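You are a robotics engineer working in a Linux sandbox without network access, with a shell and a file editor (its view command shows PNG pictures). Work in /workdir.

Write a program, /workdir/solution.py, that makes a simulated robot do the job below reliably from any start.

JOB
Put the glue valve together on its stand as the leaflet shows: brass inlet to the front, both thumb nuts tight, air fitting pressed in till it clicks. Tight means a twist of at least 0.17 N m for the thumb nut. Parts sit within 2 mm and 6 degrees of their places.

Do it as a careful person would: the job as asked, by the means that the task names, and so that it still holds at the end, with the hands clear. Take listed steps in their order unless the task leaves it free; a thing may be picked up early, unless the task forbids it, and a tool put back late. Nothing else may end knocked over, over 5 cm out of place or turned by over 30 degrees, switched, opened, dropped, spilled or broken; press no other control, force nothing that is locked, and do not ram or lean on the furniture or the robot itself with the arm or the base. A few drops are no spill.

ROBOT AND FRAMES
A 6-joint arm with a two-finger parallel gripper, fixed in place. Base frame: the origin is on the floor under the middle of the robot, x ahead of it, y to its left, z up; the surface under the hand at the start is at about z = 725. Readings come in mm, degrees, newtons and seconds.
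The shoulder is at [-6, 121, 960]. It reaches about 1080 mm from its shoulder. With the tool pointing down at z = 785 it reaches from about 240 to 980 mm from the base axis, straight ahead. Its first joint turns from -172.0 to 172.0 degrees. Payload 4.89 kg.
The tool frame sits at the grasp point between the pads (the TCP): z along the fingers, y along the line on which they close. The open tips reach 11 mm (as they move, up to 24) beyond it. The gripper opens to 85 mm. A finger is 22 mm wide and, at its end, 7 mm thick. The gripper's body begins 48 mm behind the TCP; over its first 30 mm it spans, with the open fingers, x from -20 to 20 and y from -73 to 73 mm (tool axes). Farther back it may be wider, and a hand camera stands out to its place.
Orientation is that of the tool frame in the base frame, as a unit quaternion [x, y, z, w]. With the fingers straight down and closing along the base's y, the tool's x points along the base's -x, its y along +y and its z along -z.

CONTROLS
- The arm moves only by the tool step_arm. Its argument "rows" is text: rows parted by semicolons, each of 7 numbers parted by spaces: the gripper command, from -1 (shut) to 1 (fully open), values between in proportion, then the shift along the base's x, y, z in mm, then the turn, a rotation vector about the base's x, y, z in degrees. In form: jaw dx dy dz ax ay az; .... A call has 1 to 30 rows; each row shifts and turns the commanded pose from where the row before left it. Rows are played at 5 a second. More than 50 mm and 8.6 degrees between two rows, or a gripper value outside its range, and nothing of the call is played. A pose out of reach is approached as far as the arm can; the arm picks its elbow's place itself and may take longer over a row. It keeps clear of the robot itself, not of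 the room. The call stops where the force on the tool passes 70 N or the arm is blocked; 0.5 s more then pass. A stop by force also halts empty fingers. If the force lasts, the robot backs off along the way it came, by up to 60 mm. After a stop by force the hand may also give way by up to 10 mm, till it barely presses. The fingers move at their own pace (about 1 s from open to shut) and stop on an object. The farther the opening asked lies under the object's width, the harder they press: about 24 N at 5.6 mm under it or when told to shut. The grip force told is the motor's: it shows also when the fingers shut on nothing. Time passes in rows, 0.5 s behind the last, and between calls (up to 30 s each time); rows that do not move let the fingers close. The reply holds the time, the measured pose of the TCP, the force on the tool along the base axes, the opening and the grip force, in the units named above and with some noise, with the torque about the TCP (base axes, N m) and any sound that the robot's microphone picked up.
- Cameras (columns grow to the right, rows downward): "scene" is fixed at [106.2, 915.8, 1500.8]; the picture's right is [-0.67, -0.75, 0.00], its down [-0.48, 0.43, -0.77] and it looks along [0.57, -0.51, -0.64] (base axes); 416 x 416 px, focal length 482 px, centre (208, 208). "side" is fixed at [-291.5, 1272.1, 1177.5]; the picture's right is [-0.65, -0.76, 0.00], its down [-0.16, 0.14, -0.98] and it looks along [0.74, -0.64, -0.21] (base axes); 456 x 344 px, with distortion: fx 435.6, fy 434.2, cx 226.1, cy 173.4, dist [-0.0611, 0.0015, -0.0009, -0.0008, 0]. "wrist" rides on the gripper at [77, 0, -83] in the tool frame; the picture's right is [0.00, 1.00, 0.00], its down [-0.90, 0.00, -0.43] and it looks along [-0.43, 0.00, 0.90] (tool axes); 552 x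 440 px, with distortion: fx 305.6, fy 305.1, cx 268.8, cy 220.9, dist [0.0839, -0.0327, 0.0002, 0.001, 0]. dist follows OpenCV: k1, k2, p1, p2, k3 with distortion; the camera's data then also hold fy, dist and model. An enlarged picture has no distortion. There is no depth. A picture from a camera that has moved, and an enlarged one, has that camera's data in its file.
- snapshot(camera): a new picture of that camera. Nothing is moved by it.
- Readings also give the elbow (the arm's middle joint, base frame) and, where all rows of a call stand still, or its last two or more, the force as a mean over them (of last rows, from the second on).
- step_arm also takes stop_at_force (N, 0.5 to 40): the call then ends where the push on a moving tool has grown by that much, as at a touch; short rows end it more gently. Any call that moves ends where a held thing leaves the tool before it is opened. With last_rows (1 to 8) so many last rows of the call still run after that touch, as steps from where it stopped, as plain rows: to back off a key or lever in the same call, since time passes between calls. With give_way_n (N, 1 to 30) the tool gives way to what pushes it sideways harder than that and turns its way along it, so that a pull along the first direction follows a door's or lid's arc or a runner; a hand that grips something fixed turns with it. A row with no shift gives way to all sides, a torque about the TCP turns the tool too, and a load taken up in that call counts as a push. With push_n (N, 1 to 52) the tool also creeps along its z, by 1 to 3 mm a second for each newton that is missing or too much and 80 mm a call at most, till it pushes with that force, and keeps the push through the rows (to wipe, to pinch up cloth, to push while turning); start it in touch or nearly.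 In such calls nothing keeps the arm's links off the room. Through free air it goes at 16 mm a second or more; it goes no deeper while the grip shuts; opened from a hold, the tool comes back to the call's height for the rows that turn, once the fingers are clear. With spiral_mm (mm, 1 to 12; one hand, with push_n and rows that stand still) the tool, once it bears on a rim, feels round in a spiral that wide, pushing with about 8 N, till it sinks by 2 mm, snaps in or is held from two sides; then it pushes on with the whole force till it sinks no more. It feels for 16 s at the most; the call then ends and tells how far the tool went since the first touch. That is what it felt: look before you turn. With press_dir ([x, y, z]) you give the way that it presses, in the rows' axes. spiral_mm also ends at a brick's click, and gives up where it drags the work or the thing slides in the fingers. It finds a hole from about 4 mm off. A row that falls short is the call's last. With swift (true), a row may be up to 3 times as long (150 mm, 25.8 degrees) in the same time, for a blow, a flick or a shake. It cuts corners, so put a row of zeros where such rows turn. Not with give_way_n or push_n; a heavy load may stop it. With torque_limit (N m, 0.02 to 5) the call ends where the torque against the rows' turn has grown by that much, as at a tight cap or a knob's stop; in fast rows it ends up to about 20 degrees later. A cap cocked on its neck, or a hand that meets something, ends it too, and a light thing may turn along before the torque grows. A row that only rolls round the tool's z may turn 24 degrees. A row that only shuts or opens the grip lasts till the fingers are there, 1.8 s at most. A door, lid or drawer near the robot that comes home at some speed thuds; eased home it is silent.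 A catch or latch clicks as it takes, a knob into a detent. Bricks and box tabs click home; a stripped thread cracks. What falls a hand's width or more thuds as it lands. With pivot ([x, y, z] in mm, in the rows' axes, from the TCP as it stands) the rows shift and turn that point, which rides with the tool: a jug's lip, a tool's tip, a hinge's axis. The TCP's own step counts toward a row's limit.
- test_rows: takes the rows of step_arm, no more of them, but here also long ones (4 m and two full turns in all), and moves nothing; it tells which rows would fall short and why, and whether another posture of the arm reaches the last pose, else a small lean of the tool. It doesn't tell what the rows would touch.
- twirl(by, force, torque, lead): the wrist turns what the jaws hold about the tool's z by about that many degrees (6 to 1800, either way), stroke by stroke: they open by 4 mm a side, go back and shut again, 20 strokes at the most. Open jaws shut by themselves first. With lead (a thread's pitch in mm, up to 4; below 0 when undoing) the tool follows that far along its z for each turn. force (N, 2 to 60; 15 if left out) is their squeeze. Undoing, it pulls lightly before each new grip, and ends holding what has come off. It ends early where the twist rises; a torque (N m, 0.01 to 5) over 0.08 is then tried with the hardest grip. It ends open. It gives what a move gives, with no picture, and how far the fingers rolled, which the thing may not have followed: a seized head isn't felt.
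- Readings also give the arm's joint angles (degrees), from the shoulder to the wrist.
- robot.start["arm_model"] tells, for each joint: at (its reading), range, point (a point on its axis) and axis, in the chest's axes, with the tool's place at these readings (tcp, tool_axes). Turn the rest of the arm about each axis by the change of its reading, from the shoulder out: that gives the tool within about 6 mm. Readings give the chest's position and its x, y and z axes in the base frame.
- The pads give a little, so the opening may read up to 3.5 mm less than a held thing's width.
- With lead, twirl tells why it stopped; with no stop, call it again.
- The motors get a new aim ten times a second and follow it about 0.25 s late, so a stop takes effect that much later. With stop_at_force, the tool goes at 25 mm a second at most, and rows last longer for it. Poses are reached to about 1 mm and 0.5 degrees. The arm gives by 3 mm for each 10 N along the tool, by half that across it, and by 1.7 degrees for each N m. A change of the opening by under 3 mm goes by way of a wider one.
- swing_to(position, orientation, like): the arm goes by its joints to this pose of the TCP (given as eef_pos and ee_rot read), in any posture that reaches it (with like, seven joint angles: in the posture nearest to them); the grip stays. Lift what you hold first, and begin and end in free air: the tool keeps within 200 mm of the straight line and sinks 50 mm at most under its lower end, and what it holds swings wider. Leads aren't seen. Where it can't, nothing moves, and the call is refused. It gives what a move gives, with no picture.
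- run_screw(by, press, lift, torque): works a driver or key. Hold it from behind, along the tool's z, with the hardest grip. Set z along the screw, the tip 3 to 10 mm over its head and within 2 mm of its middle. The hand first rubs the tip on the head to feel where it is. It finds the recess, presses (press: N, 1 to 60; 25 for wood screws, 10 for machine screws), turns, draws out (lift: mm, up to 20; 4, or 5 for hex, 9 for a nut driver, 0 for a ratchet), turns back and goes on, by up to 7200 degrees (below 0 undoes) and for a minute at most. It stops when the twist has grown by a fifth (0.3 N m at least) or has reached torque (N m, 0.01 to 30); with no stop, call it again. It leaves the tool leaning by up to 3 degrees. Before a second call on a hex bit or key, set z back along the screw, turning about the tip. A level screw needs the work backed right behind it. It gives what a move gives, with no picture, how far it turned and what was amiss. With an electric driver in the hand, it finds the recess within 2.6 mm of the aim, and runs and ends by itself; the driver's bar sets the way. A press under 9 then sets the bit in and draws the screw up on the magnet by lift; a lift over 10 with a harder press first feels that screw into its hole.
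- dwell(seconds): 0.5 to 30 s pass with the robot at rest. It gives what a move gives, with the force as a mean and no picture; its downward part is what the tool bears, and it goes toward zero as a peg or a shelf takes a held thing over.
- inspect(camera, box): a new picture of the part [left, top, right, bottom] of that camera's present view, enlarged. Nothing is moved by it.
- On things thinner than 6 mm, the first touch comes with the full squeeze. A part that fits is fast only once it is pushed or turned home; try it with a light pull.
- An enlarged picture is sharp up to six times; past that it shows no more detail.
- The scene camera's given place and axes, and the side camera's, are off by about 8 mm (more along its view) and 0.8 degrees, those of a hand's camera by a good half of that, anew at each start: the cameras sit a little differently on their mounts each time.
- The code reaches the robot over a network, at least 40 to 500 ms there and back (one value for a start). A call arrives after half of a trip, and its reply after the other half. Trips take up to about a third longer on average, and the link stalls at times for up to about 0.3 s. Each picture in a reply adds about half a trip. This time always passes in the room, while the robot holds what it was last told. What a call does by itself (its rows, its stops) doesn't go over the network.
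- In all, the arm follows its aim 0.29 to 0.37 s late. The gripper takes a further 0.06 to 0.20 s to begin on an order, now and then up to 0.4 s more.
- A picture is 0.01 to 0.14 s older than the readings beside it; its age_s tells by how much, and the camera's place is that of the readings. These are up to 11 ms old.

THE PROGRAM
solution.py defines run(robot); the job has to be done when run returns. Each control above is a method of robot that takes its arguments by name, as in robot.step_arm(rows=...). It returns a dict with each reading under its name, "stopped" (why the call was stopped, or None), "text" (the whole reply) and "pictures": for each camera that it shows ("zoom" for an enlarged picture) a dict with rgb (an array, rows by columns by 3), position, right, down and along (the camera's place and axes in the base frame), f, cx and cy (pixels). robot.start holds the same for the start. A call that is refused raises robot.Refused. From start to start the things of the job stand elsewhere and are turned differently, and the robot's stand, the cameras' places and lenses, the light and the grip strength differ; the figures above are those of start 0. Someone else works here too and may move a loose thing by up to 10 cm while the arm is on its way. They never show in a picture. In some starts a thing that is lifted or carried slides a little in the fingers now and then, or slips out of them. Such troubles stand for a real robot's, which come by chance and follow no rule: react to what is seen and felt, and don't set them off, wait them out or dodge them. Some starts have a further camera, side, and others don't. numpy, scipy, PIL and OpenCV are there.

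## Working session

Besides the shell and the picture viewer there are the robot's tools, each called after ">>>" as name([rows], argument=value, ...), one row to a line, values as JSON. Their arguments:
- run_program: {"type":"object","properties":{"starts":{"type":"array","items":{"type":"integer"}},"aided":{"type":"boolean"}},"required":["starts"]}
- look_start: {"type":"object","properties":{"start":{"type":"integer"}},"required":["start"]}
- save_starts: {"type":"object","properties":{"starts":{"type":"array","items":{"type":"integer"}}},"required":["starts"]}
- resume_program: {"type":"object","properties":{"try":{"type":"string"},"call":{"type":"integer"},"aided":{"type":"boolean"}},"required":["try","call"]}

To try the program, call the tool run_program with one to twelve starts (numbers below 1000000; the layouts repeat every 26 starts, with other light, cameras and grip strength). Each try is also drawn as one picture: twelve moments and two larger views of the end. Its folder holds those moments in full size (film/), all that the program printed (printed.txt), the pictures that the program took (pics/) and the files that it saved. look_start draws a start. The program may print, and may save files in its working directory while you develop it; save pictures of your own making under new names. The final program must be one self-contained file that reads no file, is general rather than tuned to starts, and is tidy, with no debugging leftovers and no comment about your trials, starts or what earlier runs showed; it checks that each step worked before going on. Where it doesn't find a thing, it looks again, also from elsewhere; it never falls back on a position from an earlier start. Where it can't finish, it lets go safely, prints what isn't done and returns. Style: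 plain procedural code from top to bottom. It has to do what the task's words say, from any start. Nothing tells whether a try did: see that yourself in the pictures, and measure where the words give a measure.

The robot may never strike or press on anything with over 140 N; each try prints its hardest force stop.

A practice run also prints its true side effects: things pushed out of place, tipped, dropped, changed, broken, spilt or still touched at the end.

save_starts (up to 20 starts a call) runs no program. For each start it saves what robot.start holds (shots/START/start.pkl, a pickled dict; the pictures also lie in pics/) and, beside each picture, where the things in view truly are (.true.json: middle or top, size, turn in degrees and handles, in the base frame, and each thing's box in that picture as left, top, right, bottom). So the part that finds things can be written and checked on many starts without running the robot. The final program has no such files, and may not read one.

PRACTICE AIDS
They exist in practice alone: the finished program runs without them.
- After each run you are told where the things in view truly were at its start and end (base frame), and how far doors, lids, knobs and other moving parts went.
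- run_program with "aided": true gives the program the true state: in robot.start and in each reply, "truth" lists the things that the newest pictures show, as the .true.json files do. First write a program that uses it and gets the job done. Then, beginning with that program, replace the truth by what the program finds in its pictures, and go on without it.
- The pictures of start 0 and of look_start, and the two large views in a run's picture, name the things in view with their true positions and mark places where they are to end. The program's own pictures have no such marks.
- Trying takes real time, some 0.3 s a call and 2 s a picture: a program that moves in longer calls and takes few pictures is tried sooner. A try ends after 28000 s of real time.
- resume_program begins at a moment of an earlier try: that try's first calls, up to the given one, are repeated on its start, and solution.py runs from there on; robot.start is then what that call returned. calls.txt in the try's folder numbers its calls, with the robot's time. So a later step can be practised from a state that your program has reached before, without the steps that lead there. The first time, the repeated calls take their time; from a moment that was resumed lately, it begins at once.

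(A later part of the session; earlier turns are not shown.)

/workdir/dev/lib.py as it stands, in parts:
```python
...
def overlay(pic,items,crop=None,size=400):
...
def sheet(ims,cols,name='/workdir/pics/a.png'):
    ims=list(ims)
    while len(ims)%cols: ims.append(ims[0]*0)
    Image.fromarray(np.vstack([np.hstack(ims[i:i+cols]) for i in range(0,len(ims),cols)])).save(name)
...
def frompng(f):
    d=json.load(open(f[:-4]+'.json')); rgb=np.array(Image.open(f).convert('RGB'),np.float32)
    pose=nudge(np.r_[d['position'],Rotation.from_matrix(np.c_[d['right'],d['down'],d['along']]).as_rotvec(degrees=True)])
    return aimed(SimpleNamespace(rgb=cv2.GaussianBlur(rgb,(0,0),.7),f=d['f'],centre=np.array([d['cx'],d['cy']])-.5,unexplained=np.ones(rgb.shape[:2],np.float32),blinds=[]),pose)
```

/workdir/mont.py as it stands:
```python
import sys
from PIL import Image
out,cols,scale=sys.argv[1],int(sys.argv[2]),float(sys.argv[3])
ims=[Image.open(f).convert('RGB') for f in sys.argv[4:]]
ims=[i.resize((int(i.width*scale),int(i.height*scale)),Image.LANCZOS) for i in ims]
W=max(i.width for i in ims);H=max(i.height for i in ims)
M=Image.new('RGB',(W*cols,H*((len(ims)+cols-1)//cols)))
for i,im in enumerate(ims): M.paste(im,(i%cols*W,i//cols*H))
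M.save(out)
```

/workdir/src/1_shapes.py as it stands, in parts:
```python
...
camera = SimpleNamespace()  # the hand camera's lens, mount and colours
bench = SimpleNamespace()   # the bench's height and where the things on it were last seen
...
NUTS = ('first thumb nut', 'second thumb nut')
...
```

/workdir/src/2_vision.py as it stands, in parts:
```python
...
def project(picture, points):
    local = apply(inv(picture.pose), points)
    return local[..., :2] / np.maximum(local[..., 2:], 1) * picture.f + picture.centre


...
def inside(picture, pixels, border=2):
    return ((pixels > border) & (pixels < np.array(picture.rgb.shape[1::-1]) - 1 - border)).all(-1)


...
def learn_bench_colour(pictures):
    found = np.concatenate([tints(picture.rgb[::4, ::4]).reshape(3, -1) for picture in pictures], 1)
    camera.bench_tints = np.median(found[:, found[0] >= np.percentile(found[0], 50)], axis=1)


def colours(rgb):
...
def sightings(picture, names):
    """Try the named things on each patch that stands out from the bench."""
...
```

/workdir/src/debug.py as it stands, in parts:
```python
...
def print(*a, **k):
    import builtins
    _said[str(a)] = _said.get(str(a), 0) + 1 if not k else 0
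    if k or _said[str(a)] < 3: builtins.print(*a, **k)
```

View /workdir/pics/a.png

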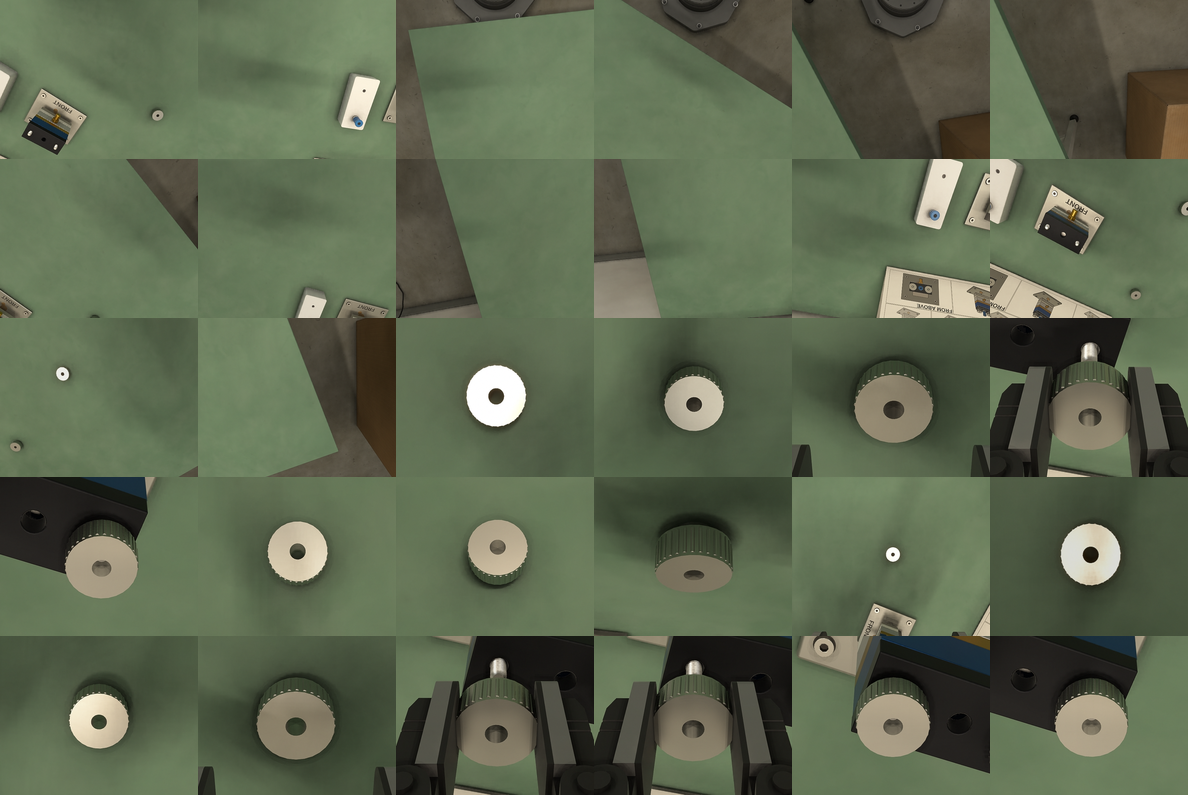

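```bash
cd /workdir && cat > /tmp/t.py <<'EOF'
exec(open('/workdir/dev/lib.py').read())
bench.at={};bench.fallen=set();bench.done=[]
F=sorted(glob.glob('runs/052_start3007/pics/*zoom.png'))
P=[frompng(f) for f in F[:17]]
learn_bench_colour(P); print(camera.bench_tints)
ims=[]
for f,q in zip(F,P):
    for t in ([893,618,733],[679,580,733]):
        t=np.array(t,float); u=project(q,t)
        if inside(q,u,10):
            m=colours(q.rgb); x,y=u.astype(int); k=(norm(q.eye-t)/q.f)**2
            S=[s for s in sightings(q,[NUTS[0]]) if norm(s[2][:3,3]-t)<25]
            print(f[-12:],t,{c:int(m[c][max(y-25,0):y+25,max(x-25,0):x+25].sum()*k) for c in m if c!='bench'},[round(float(s[0]),2) for s in S])
            ims.append(overlay(q,[(n,p,'%.2f'%s) for s,n,p in S],(t,30),160))
sheet(ims,len(ims))
print([f[-12:-9] for f in F[60:100]])
EOF
python3 /tmp/t.py
```

```text
[ 0.21260881 -0.12271667  4.843932  ]
012_zoom.png [679. 580. 733.] {'blue': 0, 'brass': 0, 'black': 26, 'grey': 530} [0.81]
059_zoom.png [893. 618. 733.] {'blue': 0, 'brass': 0, 'black': 21, 'grey': 423} [0.8]
059_zoom.png [679. 580. 733.] {'blue': 0, 'brass': 0, 'black': 24, 'grey': 622} [0.92]
['301', '306', '324', '327', '330', '333', '337', '342', '353', '361', '364', '368', '377', '388', '391', '394', '398', '411', '414', '417', '421', '429', '440', '443', '446', '449', '453', '456', '459', '463', '466', '469', '473', '476', '479', '483', '486', '489', '492', '495']
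```

View /workdir/pics/a.png

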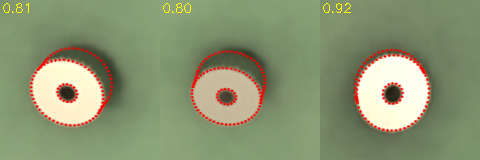

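```bash
cd /workdir && A=runs/052_start3007/pics; python3 mont.py pics/a.png 6 .36 $A/{440,443,446,449,453,456}_zoom.png $(ls $A/*zoom.png | sed -n '3,20p'); for n in 443 446 449 536; do cat $A/${n}_zoom.json | cut -c1-160; echo; done
```

```text
{"position": [665.5, 359.1, 872.8], "right": [-0.2232, 0.9748, 0.0042], "down": [0.4656, 0.1028, 0.879], "along": [0.8564, 0.1982, -0.4768], "f": 1292.9, "cx": 

{"position": [813.6, 393.4, 1062.5], "right": [0.8849, 0.4658, -0.0002], "down": [0.4532, -0.8608, 0.2315], "along": [0.1077, -0.2049, -0.9728], "f": 485.2, "cx

{"position": [815.2, 389.5, 1010.1], "right": [0.8848, 0.466, -0.0002], "down": [0.4534, -0.8608, 0.2314], "along": [0.1076, -0.2047, -0.9729], "f": 533.7, "cx"

{"position": [679.9, 581.9, 940.3], "right": [-0.881, -0.4731, -0.0016], "down": [-0.4599, 0.8558, 0.2369], "along": [-0.1108, 0.2094, -0.9715], "f": 1292.9, "c
```

View /workdir/pics/a.png

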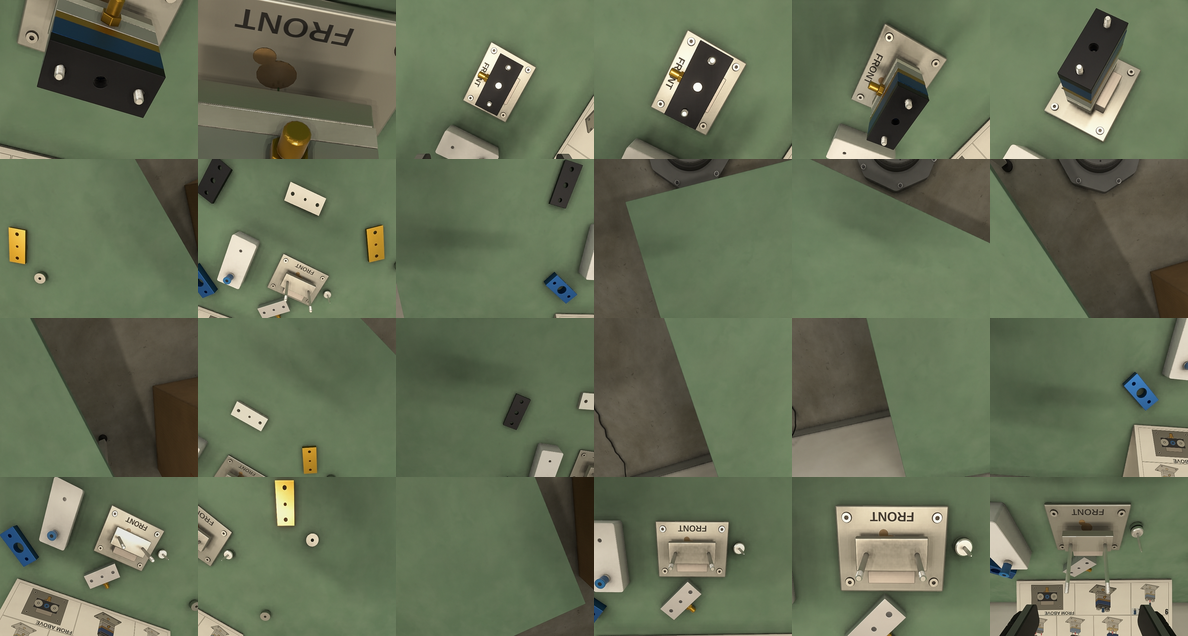

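```bash
cd /workdir && cmp solution.py bak/solution_052.py && echo same && wc -l src/*.py && cat src/4_job.py
```

```text
same
  242 src/1_shapes.py
  248 src/2_vision.py
  589 src/3_arm.py
  518 src/4_job.py
   90 src/debug.py
 1687 total


# ---------------------------------------------------------------- gripping

TILTS = (0, -12, 12, -24, 24, -30, 30, -35, 35, -40, 40, -45, 45, -54, 54)


def upright_frame(solid, pose):
    """A solid's frame with its axes renamed so that z points up, and its half sizes in it."""
    whole = pose @ solid.pose
    axes = whole[:3, :3].copy()
    if solid.round and abs(axes[2, 2]) < .7:
        side = unit(np.cross((0, 0, 1), axes[:, 2]))
        whole[:3, :3] = np.c_[axes[:, 2], side, np.cross(axes[:, 2], side)]
        return whole, solid.half[[2, 0, 1]]
    order = (abs(axes[2]).argmax() + np.arange(1, 4)) % 3
    flip = np.sign(axes[2, order[2]])
    whole[:3, :3] = axes[:, order] * (1, flip, flip)
    return whole, solid.half[order]


def finger_places(length):
    """Tilts of the hand, each with a place along a side for the pad's lowest corner."""
    shifts = (0, -21, 21, -30, 30) if length > 70 else (0, -8, 8) if length > 30 else (0, -5.5, 5.5)
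    places = list(product(TILTS, shifts))
    if length < 30:
        places += [(tilt, np.sign(tilt) * (length / 2 - 1.5 - 22 * np.cos(np.radians(tilt))))
                   for tilt in TILTS if abs(tilt) > 30]
    return places


def handles(name, pose):
    """The solids by which a part can be held, each with the fingers' headings and a cost."""
    form = SHAPES[name]
    if name in PLATES:
        return [(form.solids[0], range(0, 360, 90), 0)]
    standing = abs(pose[2, 2]) >= .7
    across = range(0, 360, 15 if standing else 180)
    found = [(form.solids[1 if name == FITTING and pose[2, 2] >= .7 else 0], across, 0)]
    if name == NEEDLE:
        found.append((form.solids[1], across, 15))
    if not standing:
        found.append((cylinder(form.solids[0].half[0], (0, 2 * form.middle[2])), (90, 270), 20))
    return found


def grasps_on(name, pose, solid, yaw, awkwardness):
    """The ways to grip a part by one solid from one heading. With a direct one it can go in."""
    level, half = upright_frame(solid, pose)
    length, width = 2 * half[[1, 0] if yaw % 180 == 90 else [0, 1]]
    lowest = apply(inv(level) @ pose, SHAPES[name].hull)[:, 2].min() + 1.5
    standing = solid.round and abs(pose[2, 2]) >= .7
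    lying = solid.round and not standing
    rolling = lying and yaw % 180 == 0
    slews = (0,) if standing else (0, -15, 15, -30, 30) if rolling else (0, -11, 11, -22, 22)
    for slew, (tilt, shift), less in product(slews, finger_places(length), (0, 2.5, 5)):
        roll, skew = (slew, 0) if rolling else (0, slew)
        slant = 11 * np.sin(np.radians(tilt))
        height = max(lowest + abs(slant), half[2] - (17 if lying else 13)) + less
        base = level @ frame(yaw=yaw, roll=roll)
        tips = base @ frame((shift + slant, 0, height))
        hand = frame(pitch=180 - tilt) @ frame((0, 0, -fingertip(width)))
        tool = tips @ frame(yaw=skew) @ hand
        way_in = -pose[:3, 2] @ tool[:3, :3]
        if name == NEEDLE and lying:
            direct = abs(lean(way_in) - 45) < 1 and way_in[0] > 0 and not awkwardness
        else:
            balanced = abs(shift) < (1 if standing else 25)
            direct = lean(way_in) < 1 and width < 40 and balanced and not skew
        cost = abs(tilt) / 4 + abs(roll) / 2 + 2 * abs(skew) + abs(shift) / 2 + 3 * less
        cost += awkwardness + 50 * (not direct)
        cost += sum(40 for failed in arm.failures
                    if norm((failed - tool)[:, 3]) < 15 and norm(turn_between(failed, tool)) < 20)
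        yield SimpleNamespace(pose=tool, square=tips @ hand, up=base[:3, 2], width=width,
                              direct=direct, cost=cost)


def grasps(name, pose):
    """All ways to grip a part, the plainest first."""
    found = [grasp for solid, yaws, awkwardness in handles(name, pose) for yaw in yaws
             for grasp in grasps_on(name, pose, solid, yaw, awkwardness)]
    return sorted(found, key=lambda grasp: grasp.cost)


def next_rest(name, grip, width):
    """The readiest way to lay a part down with a grip: its quarter turns from ready, its pose."""
    repeats = SHAPES[name].repeats
    spins = range(0, 360, repeats) if repeats else [-heading(inv(grip)[:, 2])]
    ways = list(enumerate(ways_to_lie(name)))[:1 if name == NEEDLE else 3]
    for (turns, tipped), spin in product(ways, spins):
        rest = on_floor(name, tipped @ frame(yaw=spin), np.zeros(3))
        tool = rest @ inv(grip)
        if lean(-tool[:3, 2]) < 58 and clears_floor(tool, width, .5):
            return turns, rest
    return 3, None


def entry_height(name):
    """How far above its place a part first meets the rods or its hole."""
    return {NEEDLE: 36, FITTING: 9}.get(name, ROD_TOP - PLACES[name][2])


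def best_place(name, grip, width):
    """Of the alike poses of a part in the valve, the one that leaves the hand most room."""
    best = 0, None
    for spin in range(0, 360, SHAPES[name].repeats or 15):
        place = bench.at[STAND] @ frame(PLACES[name], spin)
        tool = place @ inv(grip)
        entry = raised(tool, entry_height(name) + 12)
        stance = posture(entry)
        if stance.spare > 3 and abs(stance.roll) < 160:
            room = min(clearance(entry, width + 6, [name]),
                       clearance(raised(tool, 14 * (name == NEEDLE)), width + 6, [name, *PLATES]))
            merit = min(room, 6) + min(stance.spare, 40) / 20 + 2 - abs(stance.roll) / 90
            if room > .5 and merit > best[0]:
                best = merit, place
    return best[1]


def pads_bear(name, grip, width):
    """Tell whether the pads cover the part where it has that width."""
    x, y, z = apply(grip, SHAPES[name].hull).T
    between = y[(abs(x) < 9.7) & (z < fingertip(width) - 1)]
    return len(between) > 0 and np.ptp(between) > width - 2.5


def approach(name, pose, grasp, gap):
    """The pose from which the hand can come and to which it can take the part, if there is one."""
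    for direction in (grasp.up, -grasp.pose[:3, 2]):
        shifts = [frame(length * direction) for length in (45, 33, 22, 11)]
        if all(clearance(shift @ grasp.pose, gap, [name]) > .6 and is_possible(name, shift @ pose)
               for shift in shifts):
            return shifts[0] @ grasp.pose
    return None


def best_grasp(name, pose, direct_only=False):
    """The grasp that is plainest, has most room and brings the part nearest to being ready."""
    hull, best = apply(pose, SHAPES[name].hull), (np.inf, None)
    for grasp in grasps(name, pose):
        if grasp.cost >= best[0] or direct_only and not grasp.direct:
            continue
        stance, grip = posture(grasp.pose), inv(grasp.square) @ pose
        if not pads_bear(name, grip, grasp.width):
            continue
        room_shut = clearance(grasp.pose, grasp.width, [name])
        if room_shut < .6:
            continue
        detour = 60 * next_rest(name, grip, grasp.width)[0]
        for spread in (16, 7):
            gap = min(grasp.width + spread, OPEN)
            cost = (grasp.cost + detour * (not grasp.direct) + (16 - spread) / 2
                    + abs(stance.roll) / 40 + max(0, 15 - stance.spare))
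            if cost >= best[0] or distance(fingers(gap)[0], grasp.pose, hull).min() < 1.5:
                continue
            room = min(clearance(grasp.pose, gap, [name]), room_shut)
            cost += 3 * max(0, 9 - room)
            above = approach(name, pose, grasp, gap) if room > .6 and cost < best[0] else None
            if above is None:
                continue
            if grasp.direct and best_place(name, grip, grasp.width) is None:
                grasp.direct, grasp.cost, cost = False, grasp.cost + 50, cost + 50 + detour
            if cost < best[0] and (grasp.direct or not direct_only):
                grasp.gap, grasp.above, best = gap, above, (cost, grasp)
    return best[1]


def is_over_stand(point):
    return norm((point - bench.at[STAND][:3, 3])[:2]) < 70 and point[2] > bench.z + 35


def rise():
    """Go straight up till the hand and its load are clear of the bench and of the rods."""
    points = fingers(arm.gap)[1]
    if arm.held:
        points = np.r_[points, apply(arm.grip, SHAPES[arm.held].hull)]
    lowest = apply(arm.pose, points)[:, 2].min()
    missing = bench.z + (ROD_TOP + 12 if is_over_stand(arm.pose[:3, 3]) else 38) - lowest
    if missing > 3:
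        move(raised(arm.pose, missing), 10)


def pick_up(name):
    """Grip a part and lift it. A direct grip has two chances to put it in, any other none."""
    grasp = best_grasp(name, bench.at[name])
    if grasp is None:
        raise Setback(f'the {name} cannot be gripped where it lies')
    arm.failures.append(grasp.pose)
    set_gap(grasp.gap)
    travel(grasp.above)
    shift = last_look(name)
    settle(shift @ grasp.above, .8)
    if feel(shift @ grasp.pose, 5, 4) > 3:
        glide(grasp.above, 10)
        look_around(middle_of(name))
        raise Setback(f'the fingers met something on their way to the {name}')
    if arm.reply['stopped']:
        move(raised(arm.pose, 1))
    set_gap(SHUT)
    if not max(grasp.width - 4.5, 1) < arm.gap < grasp.width + (3 if grasp.direct else 9):
        raise Setback(f'the fingers did not close on the {name}')
    arm.failures.pop()
    arm.held, arm.width, arm.chances = name, grasp.width, 2 * grasp.direct
    miss = inv(arm.pose) @ shift @ grasp.pose
    miss[1, 3] = 0  # the fingers centre what they close on
    arm.grip = miss @ inv(grasp.square) @ bench.at.pop(name)
    if not is_over_stand((arm.pose @ arm.grip)[:3, 3]):
        glide(shift @ grasp.above, 8)
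    rise()


def let_go(spread=7):
    """Open the fingers a little and draw them up off the part."""
    name, arm.held = arm.held, None
    bench.at[name] = face_up(name, arm.pose @ arm.grip)
    set_gap(min(arm.width + spread, OPEN))
    move(raised(arm.pose, 45), 10)
    rise()


def room_on_bench(spots):
    """How far each spot on the bench is from the nearest thing, seen from above."""
    shadows = [apply(place, SHAPES[name].hull)[:, :2] for name, place in bench.at.items()]
    shadows += [(shadow + shadow.mean(0)) / 2 for shadow in shadows]
    return KDTree(np.concatenate(shadows)).query(spots[..., :2])[0]


def carry(goal, climb):
    """Take the held part to a goal, low over free bench for as long as can be, lest it slip."""
    name, form = arm.held, SHAPES[arm.held]
    start, end = (apply(pose @ arm.grip, form.middle)[:2] for pose in (arm.pose, goal))

    def cost(first, last):
        rooms = room_on_bench(np.linspace(first, last, 20))
        crowding = np.clip(form.radius + 15 - rooms, 0, 25).mean(0)
        return norm(last - first, axis=-1) * (1 + crowding / 5)

    def low(spot):
        return on_floor(name, goal @ arm.grip, np.r_[spot, bench.z + 38]) @ inv(arm.grip)

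    ring = circle(0, 1, .3)[:, 0, :2]
    feet = end + (np.r_[105 * ring, 140 * ring] if climb else np.zeros((1, 2)))
    bends = (start + end) / 2 + np.array(list(product(range(-200, 201, 40), repeat=2)))
    costs = cost(start, bends)[:, None] + cost(bends[:, None], feet) + 2 * cost(feet, end)
    free = [clearance(low(foot), arm.gap, load=True) > 12 for foot in feet]
    for index in np.where(free, costs, np.inf).argsort(axis=None)[:40 * any(free)]:
        bend, foot = low(bends[index // len(feet)]), low(feet[index % len(feet)])
        if clearance(bend, arm.gap, load=True) > 12:
            for corner in (bend, foot, raised(foot, goal[2, 3] - foot[2, 3]))[:3 if climb else 1]:
                travel(corner)
            break
    travel(goal)


def free_spots():
    """Free spots on the bench within easy reach, the handiest first."""
    middle = heading(bench.at[STAND][:3, 3] - arm.shoulder)
    spots = np.array([apply(frame((*arm.shoulder[:2], bench.z), middle + bearing), (radius, 0, 0))
                      for bearing in range(-40, 31, 4) for radius in range(480, 780, 40)])
    rooms = room_on_bench(spots)
    costs = norm(spots - arm.pose[:3, 3], axis=1) + 8 * np.maximum(100 - rooms, 0)
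    for failed in arm.failures:
        costs += 400 * (norm(spots - failed[:3, 3], axis=1) < 110)
    return spots[[index for index in costs.argsort() if rooms[index] > 60]]


def possible_rests(name, tipped):
    """Poses on the bench at which the hand can let go of the held part, the handiest first."""
    for spot in free_spots():
        rests = [on_floor(name, frame(yaw=yaw) @ tipped, spot) for yaw in range(0, 360, 30)]
        for rest in sorted(rests, key=lambda rest: norm(turn_between(arm.pose @ arm.grip, rest))):
            low, high = (raised(rest @ inv(arm.grip), height) for height in (1, 45))
            roomy = (clearance(tool, arm.width + 8) > 20 for tool in (low, high))
            if posture(high).spare > 15 and all(roomy):
                yield rest


def best_rest(name):
    """Where and how to lay the held part down so that it can be gripped better."""
    turns, tipped = next_rest(name, arm.grip, arm.width)
    if tipped is None:
        tipped = arm.pose @ arm.grip
    rests = list(islice(possible_rests(name, tipped), 20))
    if not rests:
        raise Setback(f'no free spot was found for the {name}')
    for rest in rests:
        lying = face_up(name, rest)
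        grasp = best_grasp(name, lying, direct_only=not turns)
        if grasp and posture(grasp.pose).spare > 20:
            if grasp.direct or next_rest(name, inv(grasp.square) @ lying, grasp.width)[0] < turns:
                return rest
    return rests[0]


def lay_down():
    name, rest = arm.held, best_rest(arm.held)
    arm.failures.append(rest)
    carry(raised(rest @ inv(arm.grip), 38), climb=False)
    measure_in_hand()
    glide(raised(rest @ inv(arm.grip), 26), 10)
    if feel(raised(rest @ inv(arm.grip), -4), 3) > 12:
        raise Setback(f'the {name} touched down too early')
    arm.failures.pop()
    let_go(12)
    bench.at[name] = face_up(name, rest)


def measure_in_hand():
    """See how the part sits in the fingers; tell whether it was seen."""
    name, form = arm.held, SHAPES[arm.held]
    pose = arm.pose @ arm.grip
    picture = close_up(name, apply(pose, form.middle), form.radius + 10)
    turns = about_middle(name, pose, np.outer((0, -6, 6, -14, 14, -24, 24), arm.pose[:3, 1]))
    starts = [pose] + [slide(picture, name, [turn], 12, .5)[1] for turn in turns]
    scores, poses = zip(*(refine([picture], form, start, IN_HAND, arm.pose) for start in starts))
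    best = np.argmax(scores - .006 * np.arange(len(scores)))
    if scores[best] > .35:
        arm.grip = inv(arm.pose) @ poses[best]
    return scores[best] > .35


# ---------------------------------------------------------------- assembling

def bring_to_entry(name):
    """Carry the held part to just over its rods or hole; return the tool pose that seats it."""
    place = best_place(name, arm.grip, arm.width)
    if place is None:
        raise Setback(f'the {name} cannot be put in with this grip')
    height = ROD_TOP + (22 if name == FITTING else 14) - PLACES[name][2]
    over = raised(place, height) @ inv(arm.grip)
    if norm((over - arm.pose)[:2, 3]) > 160:
        carry(over, climb=True)
    else:
        travel(over)
    if not measure_in_hand():
        raise Setback(f'the {name} is not seen in the fingers')
    settle(raised(place, entry_height(name) + 3) @ inv(arm.grip))
    return place @ inv(arm.grip)


def lower(goal, slack, force, step):
    """Lower the held part to within slack of a goal; if it catches, feel round for the way in."""
    if arm.pose[2, 3] > goal[2, 3] + slack and feel(goal, force, step) > slack:
        play([row()], push_n=force, spiral_mm=2.5, press_dir=[0, 0, -1])
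        if arm.pose[2, 3] > goal[2, 3] + slack:
            raise Setback(f'the {arm.held} did not slide into its place')


def put_plate(name):
    seated = bring_to_entry(name)
    lower(raised(seated, entry_height(name) - 8), 2, 5, 1)
    lower(raised(seated, -3), 12, 8, 3)
    let_go()


def put_needle(name):
    seated = bring_to_entry(name)
    lower(raised(seated, entry_height(name) - 8), 2, 4, 1)
    lower(raised(seated, 6), 8, 4, 2)
    let_go()


def put_nut(name):
    """Set a nut on its rod, start its thread with a third of a turn, and run it down."""
    seated = bring_to_entry(name)
    lower(raised(seated, 2), 6.3, 4, 1)
    pivot = (arm.pose @ arm.grip - arm.pose)[:3, 3].tolist()
    play([row((0, 0, -1.5))] + [row((0, 0, -.02), (0, 0, -7))] * 17, pivot=pivot, torque_limit=.15)
    arm.held = None
    bench.at[name] = arm.pose @ arm.grip
    tighten(name)


def tighten(name):
    """Twirl a nut till the wrist feels it tight, then once more with the hardest grip."""
    height = max(bench.at[name][2, 3] - bench.z, PLACES[name][2]) + 6 + fingertip(25)
    point = apply(bench.at[STAND], (*PLACES[name][:2], height))
    set_gap(37)
    if norm(arm.pose[:3, 3] - point) > 15:
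        travel(frame(point + (0, 0, 35), heading(bench.at[STAND][:, 0]), 180))
    settle(frame(point, heading(-arm.pose[:, 0]), 180), .6)
    for _ in range(5):
        reply = take_readings(arm.robot.twirl(by=1800, force=15, torque=TIGHT + .015, lead=1))
        if reply['stopped']:
            break
    if 'twist' not in (reply['stopped'] or ''):
        raise Setback(f'the {name} did not become tight')
    take_readings(arm.robot.twirl(by=90, force=60, torque=TIGHT + .1, lead=1))
    move(raised(arm.pose, 45), 10)


def put_fitting(name):
    """Press the fitting in till it clicks, and listen that it does not pop out again."""
    seated = bring_to_entry(name)
    arm.heard = ''
    lower(raised(seated, 3), 2.5, 4, 1)
    feel(raised(seated, -8), 8, 1)
    if 'snap' not in arm.heard:
        raise Setback(f'the {name} did not click')
    let_go()
    if 'pop' in arm.heard.split('snap')[-1]:
        raise Setback(f'the {name} came out again')


def is_in_place(name):
    """Look at the valve, and tell whether a part sits in its place."""
    form, place = SHAPES[name], bench.at[STAND] @ frame(PLACES[name])
    point = apply(place, form.middle)
    set_gap(OPEN)
    for yaw in (20, -20):
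        travel(viewing_pose(point, 240, heading(place[:, 0]) + yaw, 20))
        picture = close_up(name, point, form.radius + 10)
        score, pose = refine([picture], form, place, (.5, .5, 5, 1, 1, 1))
        if score > .55 and norm(apply(pose, form.middle) - point) < 1.9:
            bench.at[name] = place
            return True
    return False


def advance(name):
    """Take a part one stage on from where it is; tell whether it has reached its place."""
    if not arm.held:
        if arm.asked_gap == SHUT:
            set_gap(min(arm.gap + 8, OPEN))
        rise()
        last_seen = middle_of(name) if name in bench.at else bench.expected.get(name, arm.shoulder)
        if name in (*PLATES, NEEDLE) and is_over_stand(last_seen) and is_in_place(name):
            return True
        locate(name)
        if name in NUTS and norm(bench.at[name][:3, 3] - apply(bench.at[STAND], PLACES[name])) < 5:
            tighten(name)
            return is_in_place(name)
        pick_up(name)
    rise()
    if not arm.chances:
        lay_down()
        return False
    arm.chances -= 1
    if name in PLATES:
        put_plate(name)
    elif name == NEEDLE:
        put_needle(name)
    elif name in NUTS:
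        put_nut(name)
    else:
        put_fitting(name)
    if not is_in_place(name):
        raise Setback(f'the {name} is not seen in its place')
    return True


def keep_trying(tries, step, *arguments):
    """Repeat a step till it reports success; tell whether it did."""
    for _ in range(tries):
        try:
            if step(*arguments):
                return True
        except (Setback, arm.robot.Refused) as setback:
            print(f'Setback: {setback}.')
            if isinstance(setback, DeadEnd):
                break
    return False


def is_still_tight(name):
    rise()
    tighten(name)
    return is_in_place(name)


def assemble():
    for name in list(PLACES)[len(bench.done):]:
        if name == FITTING and not keep_trying(2, is_still_tight, NUTS[0]):
            bench.done.remove(NUTS[0])
        if not keep_trying(14, advance, name):
            return
        bench.done.append(name)


def put_down():
    if arm.held:
        rise()
        lay_down()
    return True


def withdraw():
    """Take the hand clear of the work. What it still holds is set down right below."""
    if arm.held:
        feel(raised(arm.pose, bench.z - arm.pose[2, 3]), 4)
        let_go()
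    set_gap(min(arm.gap + 8, OPEN))
    rise()
    move(raised(arm.pose, 40))
    return True


def prepare(robot):
    start = robot.start
    arm.robot, arm.held, arm.asked_gap = robot, None, OPEN
    arm.fingers, arm.heard, arm.failures = {}, '', []
    take_readings(start)
    measure_arm(start)
    lens = camera.lens = start['pictures']['wrist']
    axes = Rotation.from_matrix(np.c_[lens['right'], lens['down'], lens['along']])
    camera.mount = inv(arm.pose) @ nudge(np.r_[lens['position'], axes.as_rotvec(degrees=True)])
    bench.z, bench.at, bench.expected, bench.done, bench.fallen = 725, {}, {}, [], set()
    move(raised(arm.pose, max(bench.z + 330 - arm.pose[2, 3], 0)))


def run(robot):
    prepare(robot)
    if keep_trying(3, find_everything):
        assemble()
        keep_trying(3, put_down)
        keep_trying(2, withdraw)
    left = [name for name in PLACES if name not in bench.done]
    print(f'Not done: {", ".join(left)}.' if left else 'The valve is put together.')
```

```bash
cd /workdir && cat src/2_vision.py
```

```text
# ---------------------------------------------------------------- pictures

def aimed(picture, pose):
    """The picture as taken from this camera pose."""
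    return SimpleNamespace(**{**vars(picture), 'pose': pose, 'eye': pose[:3, 3]})


def mounted(picture):
    return aimed(picture, picture.tool @ camera.mount)


def project(picture, points):
    local = apply(inv(picture.pose), points)
    return local[..., :2] / np.maximum(local[..., 2:], 1) * picture.f + picture.centre


def cast(picture, points, height):
    """Where the camera's rays through the points meet a level plane."""
    rays = points - picture.eye
    return picture.eye + rays * (height - picture.eye[2]) / np.minimum(rays[..., 2:], -1e-3)


def unproject(picture, pixels, height):
    flat = (np.asarray(pixels, float) - picture.centre) / picture.f
    return cast(picture, apply(picture.pose, np.insert(flat, 2, 1, axis=-1)), height)


def inside(picture, pixels, border=2):
    return ((pixels > border) & (pixels < np.array(picture.rgb.shape[1::-1]) - 1 - border)).all(-1)


def sample(image, pixels):
    return cv2.remap(image, pixels.astype(np.float32), None, cv2.INTER_LINEAR,
                     borderMode=cv2.BORDER_REPLICATE)


def tints(rgb):
    """Greenness, blueness and brightness, on a logarithmic scale."""
    red, green, blue = np.moveaxis(np.log(rgb + 8), -1, 0)
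    return np.array([green - (red + blue) / 2, blue - red, green])


def learn_bench_colour(pictures):
    found = np.concatenate([tints(picture.rgb[::4, ::4]).reshape(3, -1) for picture in pictures], 1)
    camera.bench_tints = np.median(found[:, found[0] >= np.percentile(found[0], 50)], axis=1)


def colours(rgb):
    green, blue, light = tints(rgb)
    blue, light = blue - camera.bench_tints[1], light - camera.bench_tints[2]
    plain = abs(blue) < .45
    on_bench = plain & (green > .55 * camera.bench_tints[0])
    return {'bench': on_bench, 'blue': blue >= .45, 'brass': blue <= -.45,
            'black': plain & ~on_bench & (light < -.35), 'grey': plain & ~on_bench & (light > -.45)}


def edge_field(image):
    """For each pixel the doubled angle of its edge, as a vector of length 0 (flat) to 1."""
    dx, dy = (cv2.Sobel(image, cv2.CV_32F, i, 1 - i, scale=1 / 8) for i in (1, 0))
    xx, yy, xy = (dx * dx).sum(2), (dy * dy).sum(2), (dx * dy).sum(2)
    return np.dstack([yy - xx, -2 * xy]) / (xx + yy + 12)[..., None]


def doubled(directions):
    x, y = unit(directions).T
    return np.c_[x * x - y * y, 2 * x * y]


# ---------------------------------------------------------------- fitting shapes to pictures

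GLIMPSE = 70  # so few points of a shape's edges tell little


def hidden(solids, pose, points, eye, steps=np.geomspace(.5, 80, 12)):
    rays = points[:, None] + unit(eye - points)[:, None] * steps[:, None]
    return distance(solids, pose, rays).min(1) < -.03


def visible_edges(picture, form, pose):
    """The edges and outlines of a shape that the camera sees, in the base frame."""
    edges = [form.edges]
    for solid in form.solids:
        eye = apply(inv(pose @ solid.pose), picture.eye)
        radius, length = solid.half[0], solid.half * (0, 0, 1)
        if solid.round and norm(eye[:2]) > radius + .15 * abs(eye[2]):
            for side in (-1, 1):
                angle = np.arctan2(eye[1], eye[0]) + side * np.arccos(radius / norm(eye[:2]))
                rim = radius * np.array([np.cos(angle), np.sin(angle), 0])
                outline = line(rim - length, rim + length, form.spacing)
                edges.append(moved_edges(solid.pose, outline))
    edges = moved_edges(pose, np.concatenate(edges))
    edges = edges[~hidden(form.solids, pose, edges[:, 0], picture.eye)]
    for solids, place in picture.blinds:
        edges = edges[~hidden(solids, place, edges[:, 0], picture.eye, np.arange(1, 120, 4.))]
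    return edges


def search(picture, form, poses, reach, cell, plane=np.eye(4)):
    """Slide each pose in a plane by up to reach; return the score and pose that match best."""
    seen = [moved_edges(inv(plane), visible_edges(picture, form, pose)) for pose in poses]
    if min(map(len, seen)) < 10:
        return 0, poses[0]
    blur = .5 * cell * picture.f / norm(picture.eye - poses[0][:3, 3])
    picture = aimed(picture, inv(plane) @ picture.pose)
    height = np.median(seen[0][:, 0, 2])
    flat = [cast(picture, edges[:, 0], height)[:, :2] for edges in seen]
    low, high = np.concatenate(flat).min(0), np.concatenate(flat).max(0)
    slack = int(reach / cell) + 1
    columns, rows = np.minimum((high - low) / cell + 2, 600).astype(int)
    x, y = np.meshgrid(np.arange(-slack, columns + slack), np.arange(-slack, rows + slack))
    plan = np.dstack([low[0] + x * cell, low[1] + y * cell, np.full(x.shape, height)])
    pixels = project(picture, plan)
    field = edge_field(sample(cv2.GaussianBlur(picture.rgb, (0, 0), blur), pixels))
    field *= sample(picture.unexplained, pixels)[..., None]
    best = 0, poses[0]
    for pose, edges, points in zip(poses, seen, flat):
        ahead = cast(picture, edges[:, 0] + .1 * edges[:, 1], height)[:, :2]
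        cells = np.minimum(np.rint((points - low) / cell), (columns - 1, rows - 1)).astype(int)
        template = np.zeros((rows, columns, 2), np.float32)
        np.add.at(template, (cells[:, 1], cells[:, 0]), doubled(ahead - points) / len(points))
        _, score, _, at = cv2.minMaxLoc(cv2.matchTemplate(field, template, cv2.TM_CCORR))
        if score > best[0]:
            best = score, frame(plane[:3, :2] @ (np.array(at) - slack) * cell) @ pose
    return best


def match_edges(picture, edges, reach):
    """Look across each edge for the picture's own; return pixels, normals (mm/px) and weights."""
    pixels = project(picture, edges[:, 0])
    along = unit(project(picture, edges[:, 0] + .1 * edges[:, 1]) - pixels)
    across = along[:, ::-1] * (-1, 1)
    scale = picture.f / norm(edges[:, 0].mean(0) - picture.eye)
    span = max(reach * scale, 1.5)
    offsets = np.arange(-int(2 * span) - 3, int(2 * span) + 4) / 2
    track = pixels[:, None] + offsets[:, None] * across[:, None]
    profile = sum(sample(picture.rgb, track + k * along[:, None]) for k in (-1.2, 0, 1.2)) / 3
    slope = norm(profile[:, 4:] - profile[:, :-4], axis=2) / 2
    before, here, after, offsets = slope[:, :-2], slope[:, 1:-1], slope[:, 2:], offsets[3:-3]
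    merit = np.sqrt(here) * ((here >= before) & (here > after)) * np.exp(-(offsets / span) ** 2)
    pick = np.arange(len(edges)), merit.argmax(1)
    bend = np.maximum(2 * here - before - after, 1e-6)[pick]
    offset = offsets[pick[1]] + np.clip((after - before)[pick] / bend, -1, 1) / 4
    weight = (merit[pick] > 0) * inside(picture, pixels) * here[pick] ** 2 / (here[pick] ** 2 + 16)
    return pixels + offset[:, None] * across, across / scale, weight


def agreement(picture, form, pose):
    """The share of a shape's edges that the picture shows. A mere glimpse counts for less."""
    edges = visible_edges(picture, form, pose)
    if len(edges) < 10:
        return 0
    pixels = project(picture, edges[:, 0])
    along = project(picture, edges[:, 0] + .1 * edges[:, 1]) - pixels
    found = sample(edge_field(picture.rgb), pixels[None])[0]
    return (found * doubled(along)).sum(1) @ inside(picture, pixels) / max(len(edges), GLIMPSE)


def refine(pictures, form, pose, freedom, axes=np.eye(4), reaches=(2.5, 2, 1.5, 1, .7, .5)):
    """Pull a pose onto the pictures' edges. freedom: its likely error along and about the axes."""
    pivot = axes.copy()
    pivot[:3, 3] = apply(pose, form.middle)
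    local = inv(pivot) @ pose
    change = np.zeros(6)
    for reach in reaches:
        pose = pivot @ nudge(change) @ local
        tries = [pivot @ nudge(change + step) @ local @ inv(pose) for step in .01 * np.eye(6)]
        matches = []
        for picture in pictures:
            edges = visible_edges(picture, form, pose)
            if len(edges) >= 10:
                pixels, across, weight = match_edges(picture, edges, reach)
                misses = [((project(picture, apply(probe, edges[:, 0])) - pixels) * across).sum(1)
                          for probe in (np.eye(4), *tries)]
                matches.append(np.array([weight, *misses]))
        if not matches:
            return 0, pose
        weight, miss, *nudged = np.concatenate(matches, 1)
        slopes = (np.array(nudged) - miss) / .01
        stiffness = (.5 * reach / np.array(freedom)) ** 2
        step = np.zeros(6)
        for _ in range(5):
            pull = slopes * weight / (1 + ((miss + step @ slopes) / (.3 * reach)) ** 2)
            step = -np.linalg.solve(pull @ slopes.T + np.diag(stiffness),
                                    pull @ miss + stiffness * change)
        change += step
    pose = pivot @ nudge(change) @ local
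    return np.mean([agreement(picture, form, pose) for picture in pictures]), pose


def right_colour(picture, form, pose):
    spread = np.array(list(product((-.65, -.3, .3, .65), repeat=3)))
    for solid in form.solids:
        if solid.colour:
            pixels = project(picture, apply(pose @ solid.pose, spread * solid.half))
            if colours(sample(picture.rgb, pixels[None]))[solid.colour].mean() < .35:
                return False
    return True


def resting_poses(name, spot, fallen):
    """The poses in which a thing may lie over a spot, in groups that differ by their turn alone."""
    form, groups = SHAPES[name], []
    for tipped in ways_to_lie(name)[:None if fallen or name in PINS else 1]:
        on_side = abs(tipped[2, 2]) < .5
        yaws = range(0, 360 if on_side and not form.repeats else max(form.repeats, 1), 5)
        poses = [on_floor(name, frame(yaw=yaw) @ tipped, np.r_[spot[:2], bench.z]) for yaw in yaws]
        groups += [poses[:36], poses[36:]] if name == CHAMBER else [poses]
    return groups


# Freedoms and reaches for refine, and the least area of its colour that each thing shows.
ON_BENCH, IN_HAND = (9, 9, .005, .02, .02, 9), (5, 1, 5, .5, 5, .5)
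ANY_RANGE, ANYHOW = (9, 9, 30, 1, 1, 3), (9, 9, 5, 9, 9, 9)
WIDE, WIDEST = (3, 3, 2, 2, 1.5, 1, .7, .5), (8, 6, 4, 3, 2, 1.5, 1, .7, .5)
LEAST_AREA = {SEAT: 1700, CHAMBER: 1700, GLAND: 1700, CYLINDER: 1500, COVER: 1500, NUTS[0]: 300,
              NUTS[1]: 300, NEEDLE: 100, FITTING: 120, STAND: 7000, HOLDER: 4000}


def sightings(picture, names):
    """Try the named things on each patch that stands out from the bench."""
    masks = colours(picture.rgb)
    patches = cv2.morphologyEx((~masks['bench']).astype(np.uint8), cv2.MORPH_CLOSE, np.ones((5, 5)))
    count, labels, stats, _ = cv2.connectedComponentsWithStats(patches)
    found = []
    for label in range(1, count):
        left, top, width, height, size = stats[label]
        bounds = list(product((left, left + width), (top, top + height)))
        corners = unproject(picture, bounds, bench.z + 10)
        diagonals = corners[3] - corners[0], corners[2] - corners[1]
        spot, extent = corners.mean(0), norm(diagonals[0]) / 2
        pixel_area = norm(np.cross(*diagonals)) / 2 / width / height
        if size * pixel_area > 32000 or extent > 220:
            continue
        for name in names:
            form = SHAPES[name]
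            area = masks[form.solids[0].colour or 'grey'][labels == label].sum() * pixel_area
            if area < LEAST_AREA[name] / (4 if name in bench.fallen else 1):
                continue
            for poses in resting_poses(name, spot, name in bench.fallen):
                cell = np.clip(form.radius / 30, .8, 2)
                score, pose = search(picture, form, poses, max(extent - form.radius / 2, 22), cell)
                if score > .25:
                    score, pose = refine([picture], form, pose, ON_BENCH, reaches=(2.5, 1.5, 1))
                    if right_colour(picture, form, pose):
                        found.append((score, name, pose))
    return found
```

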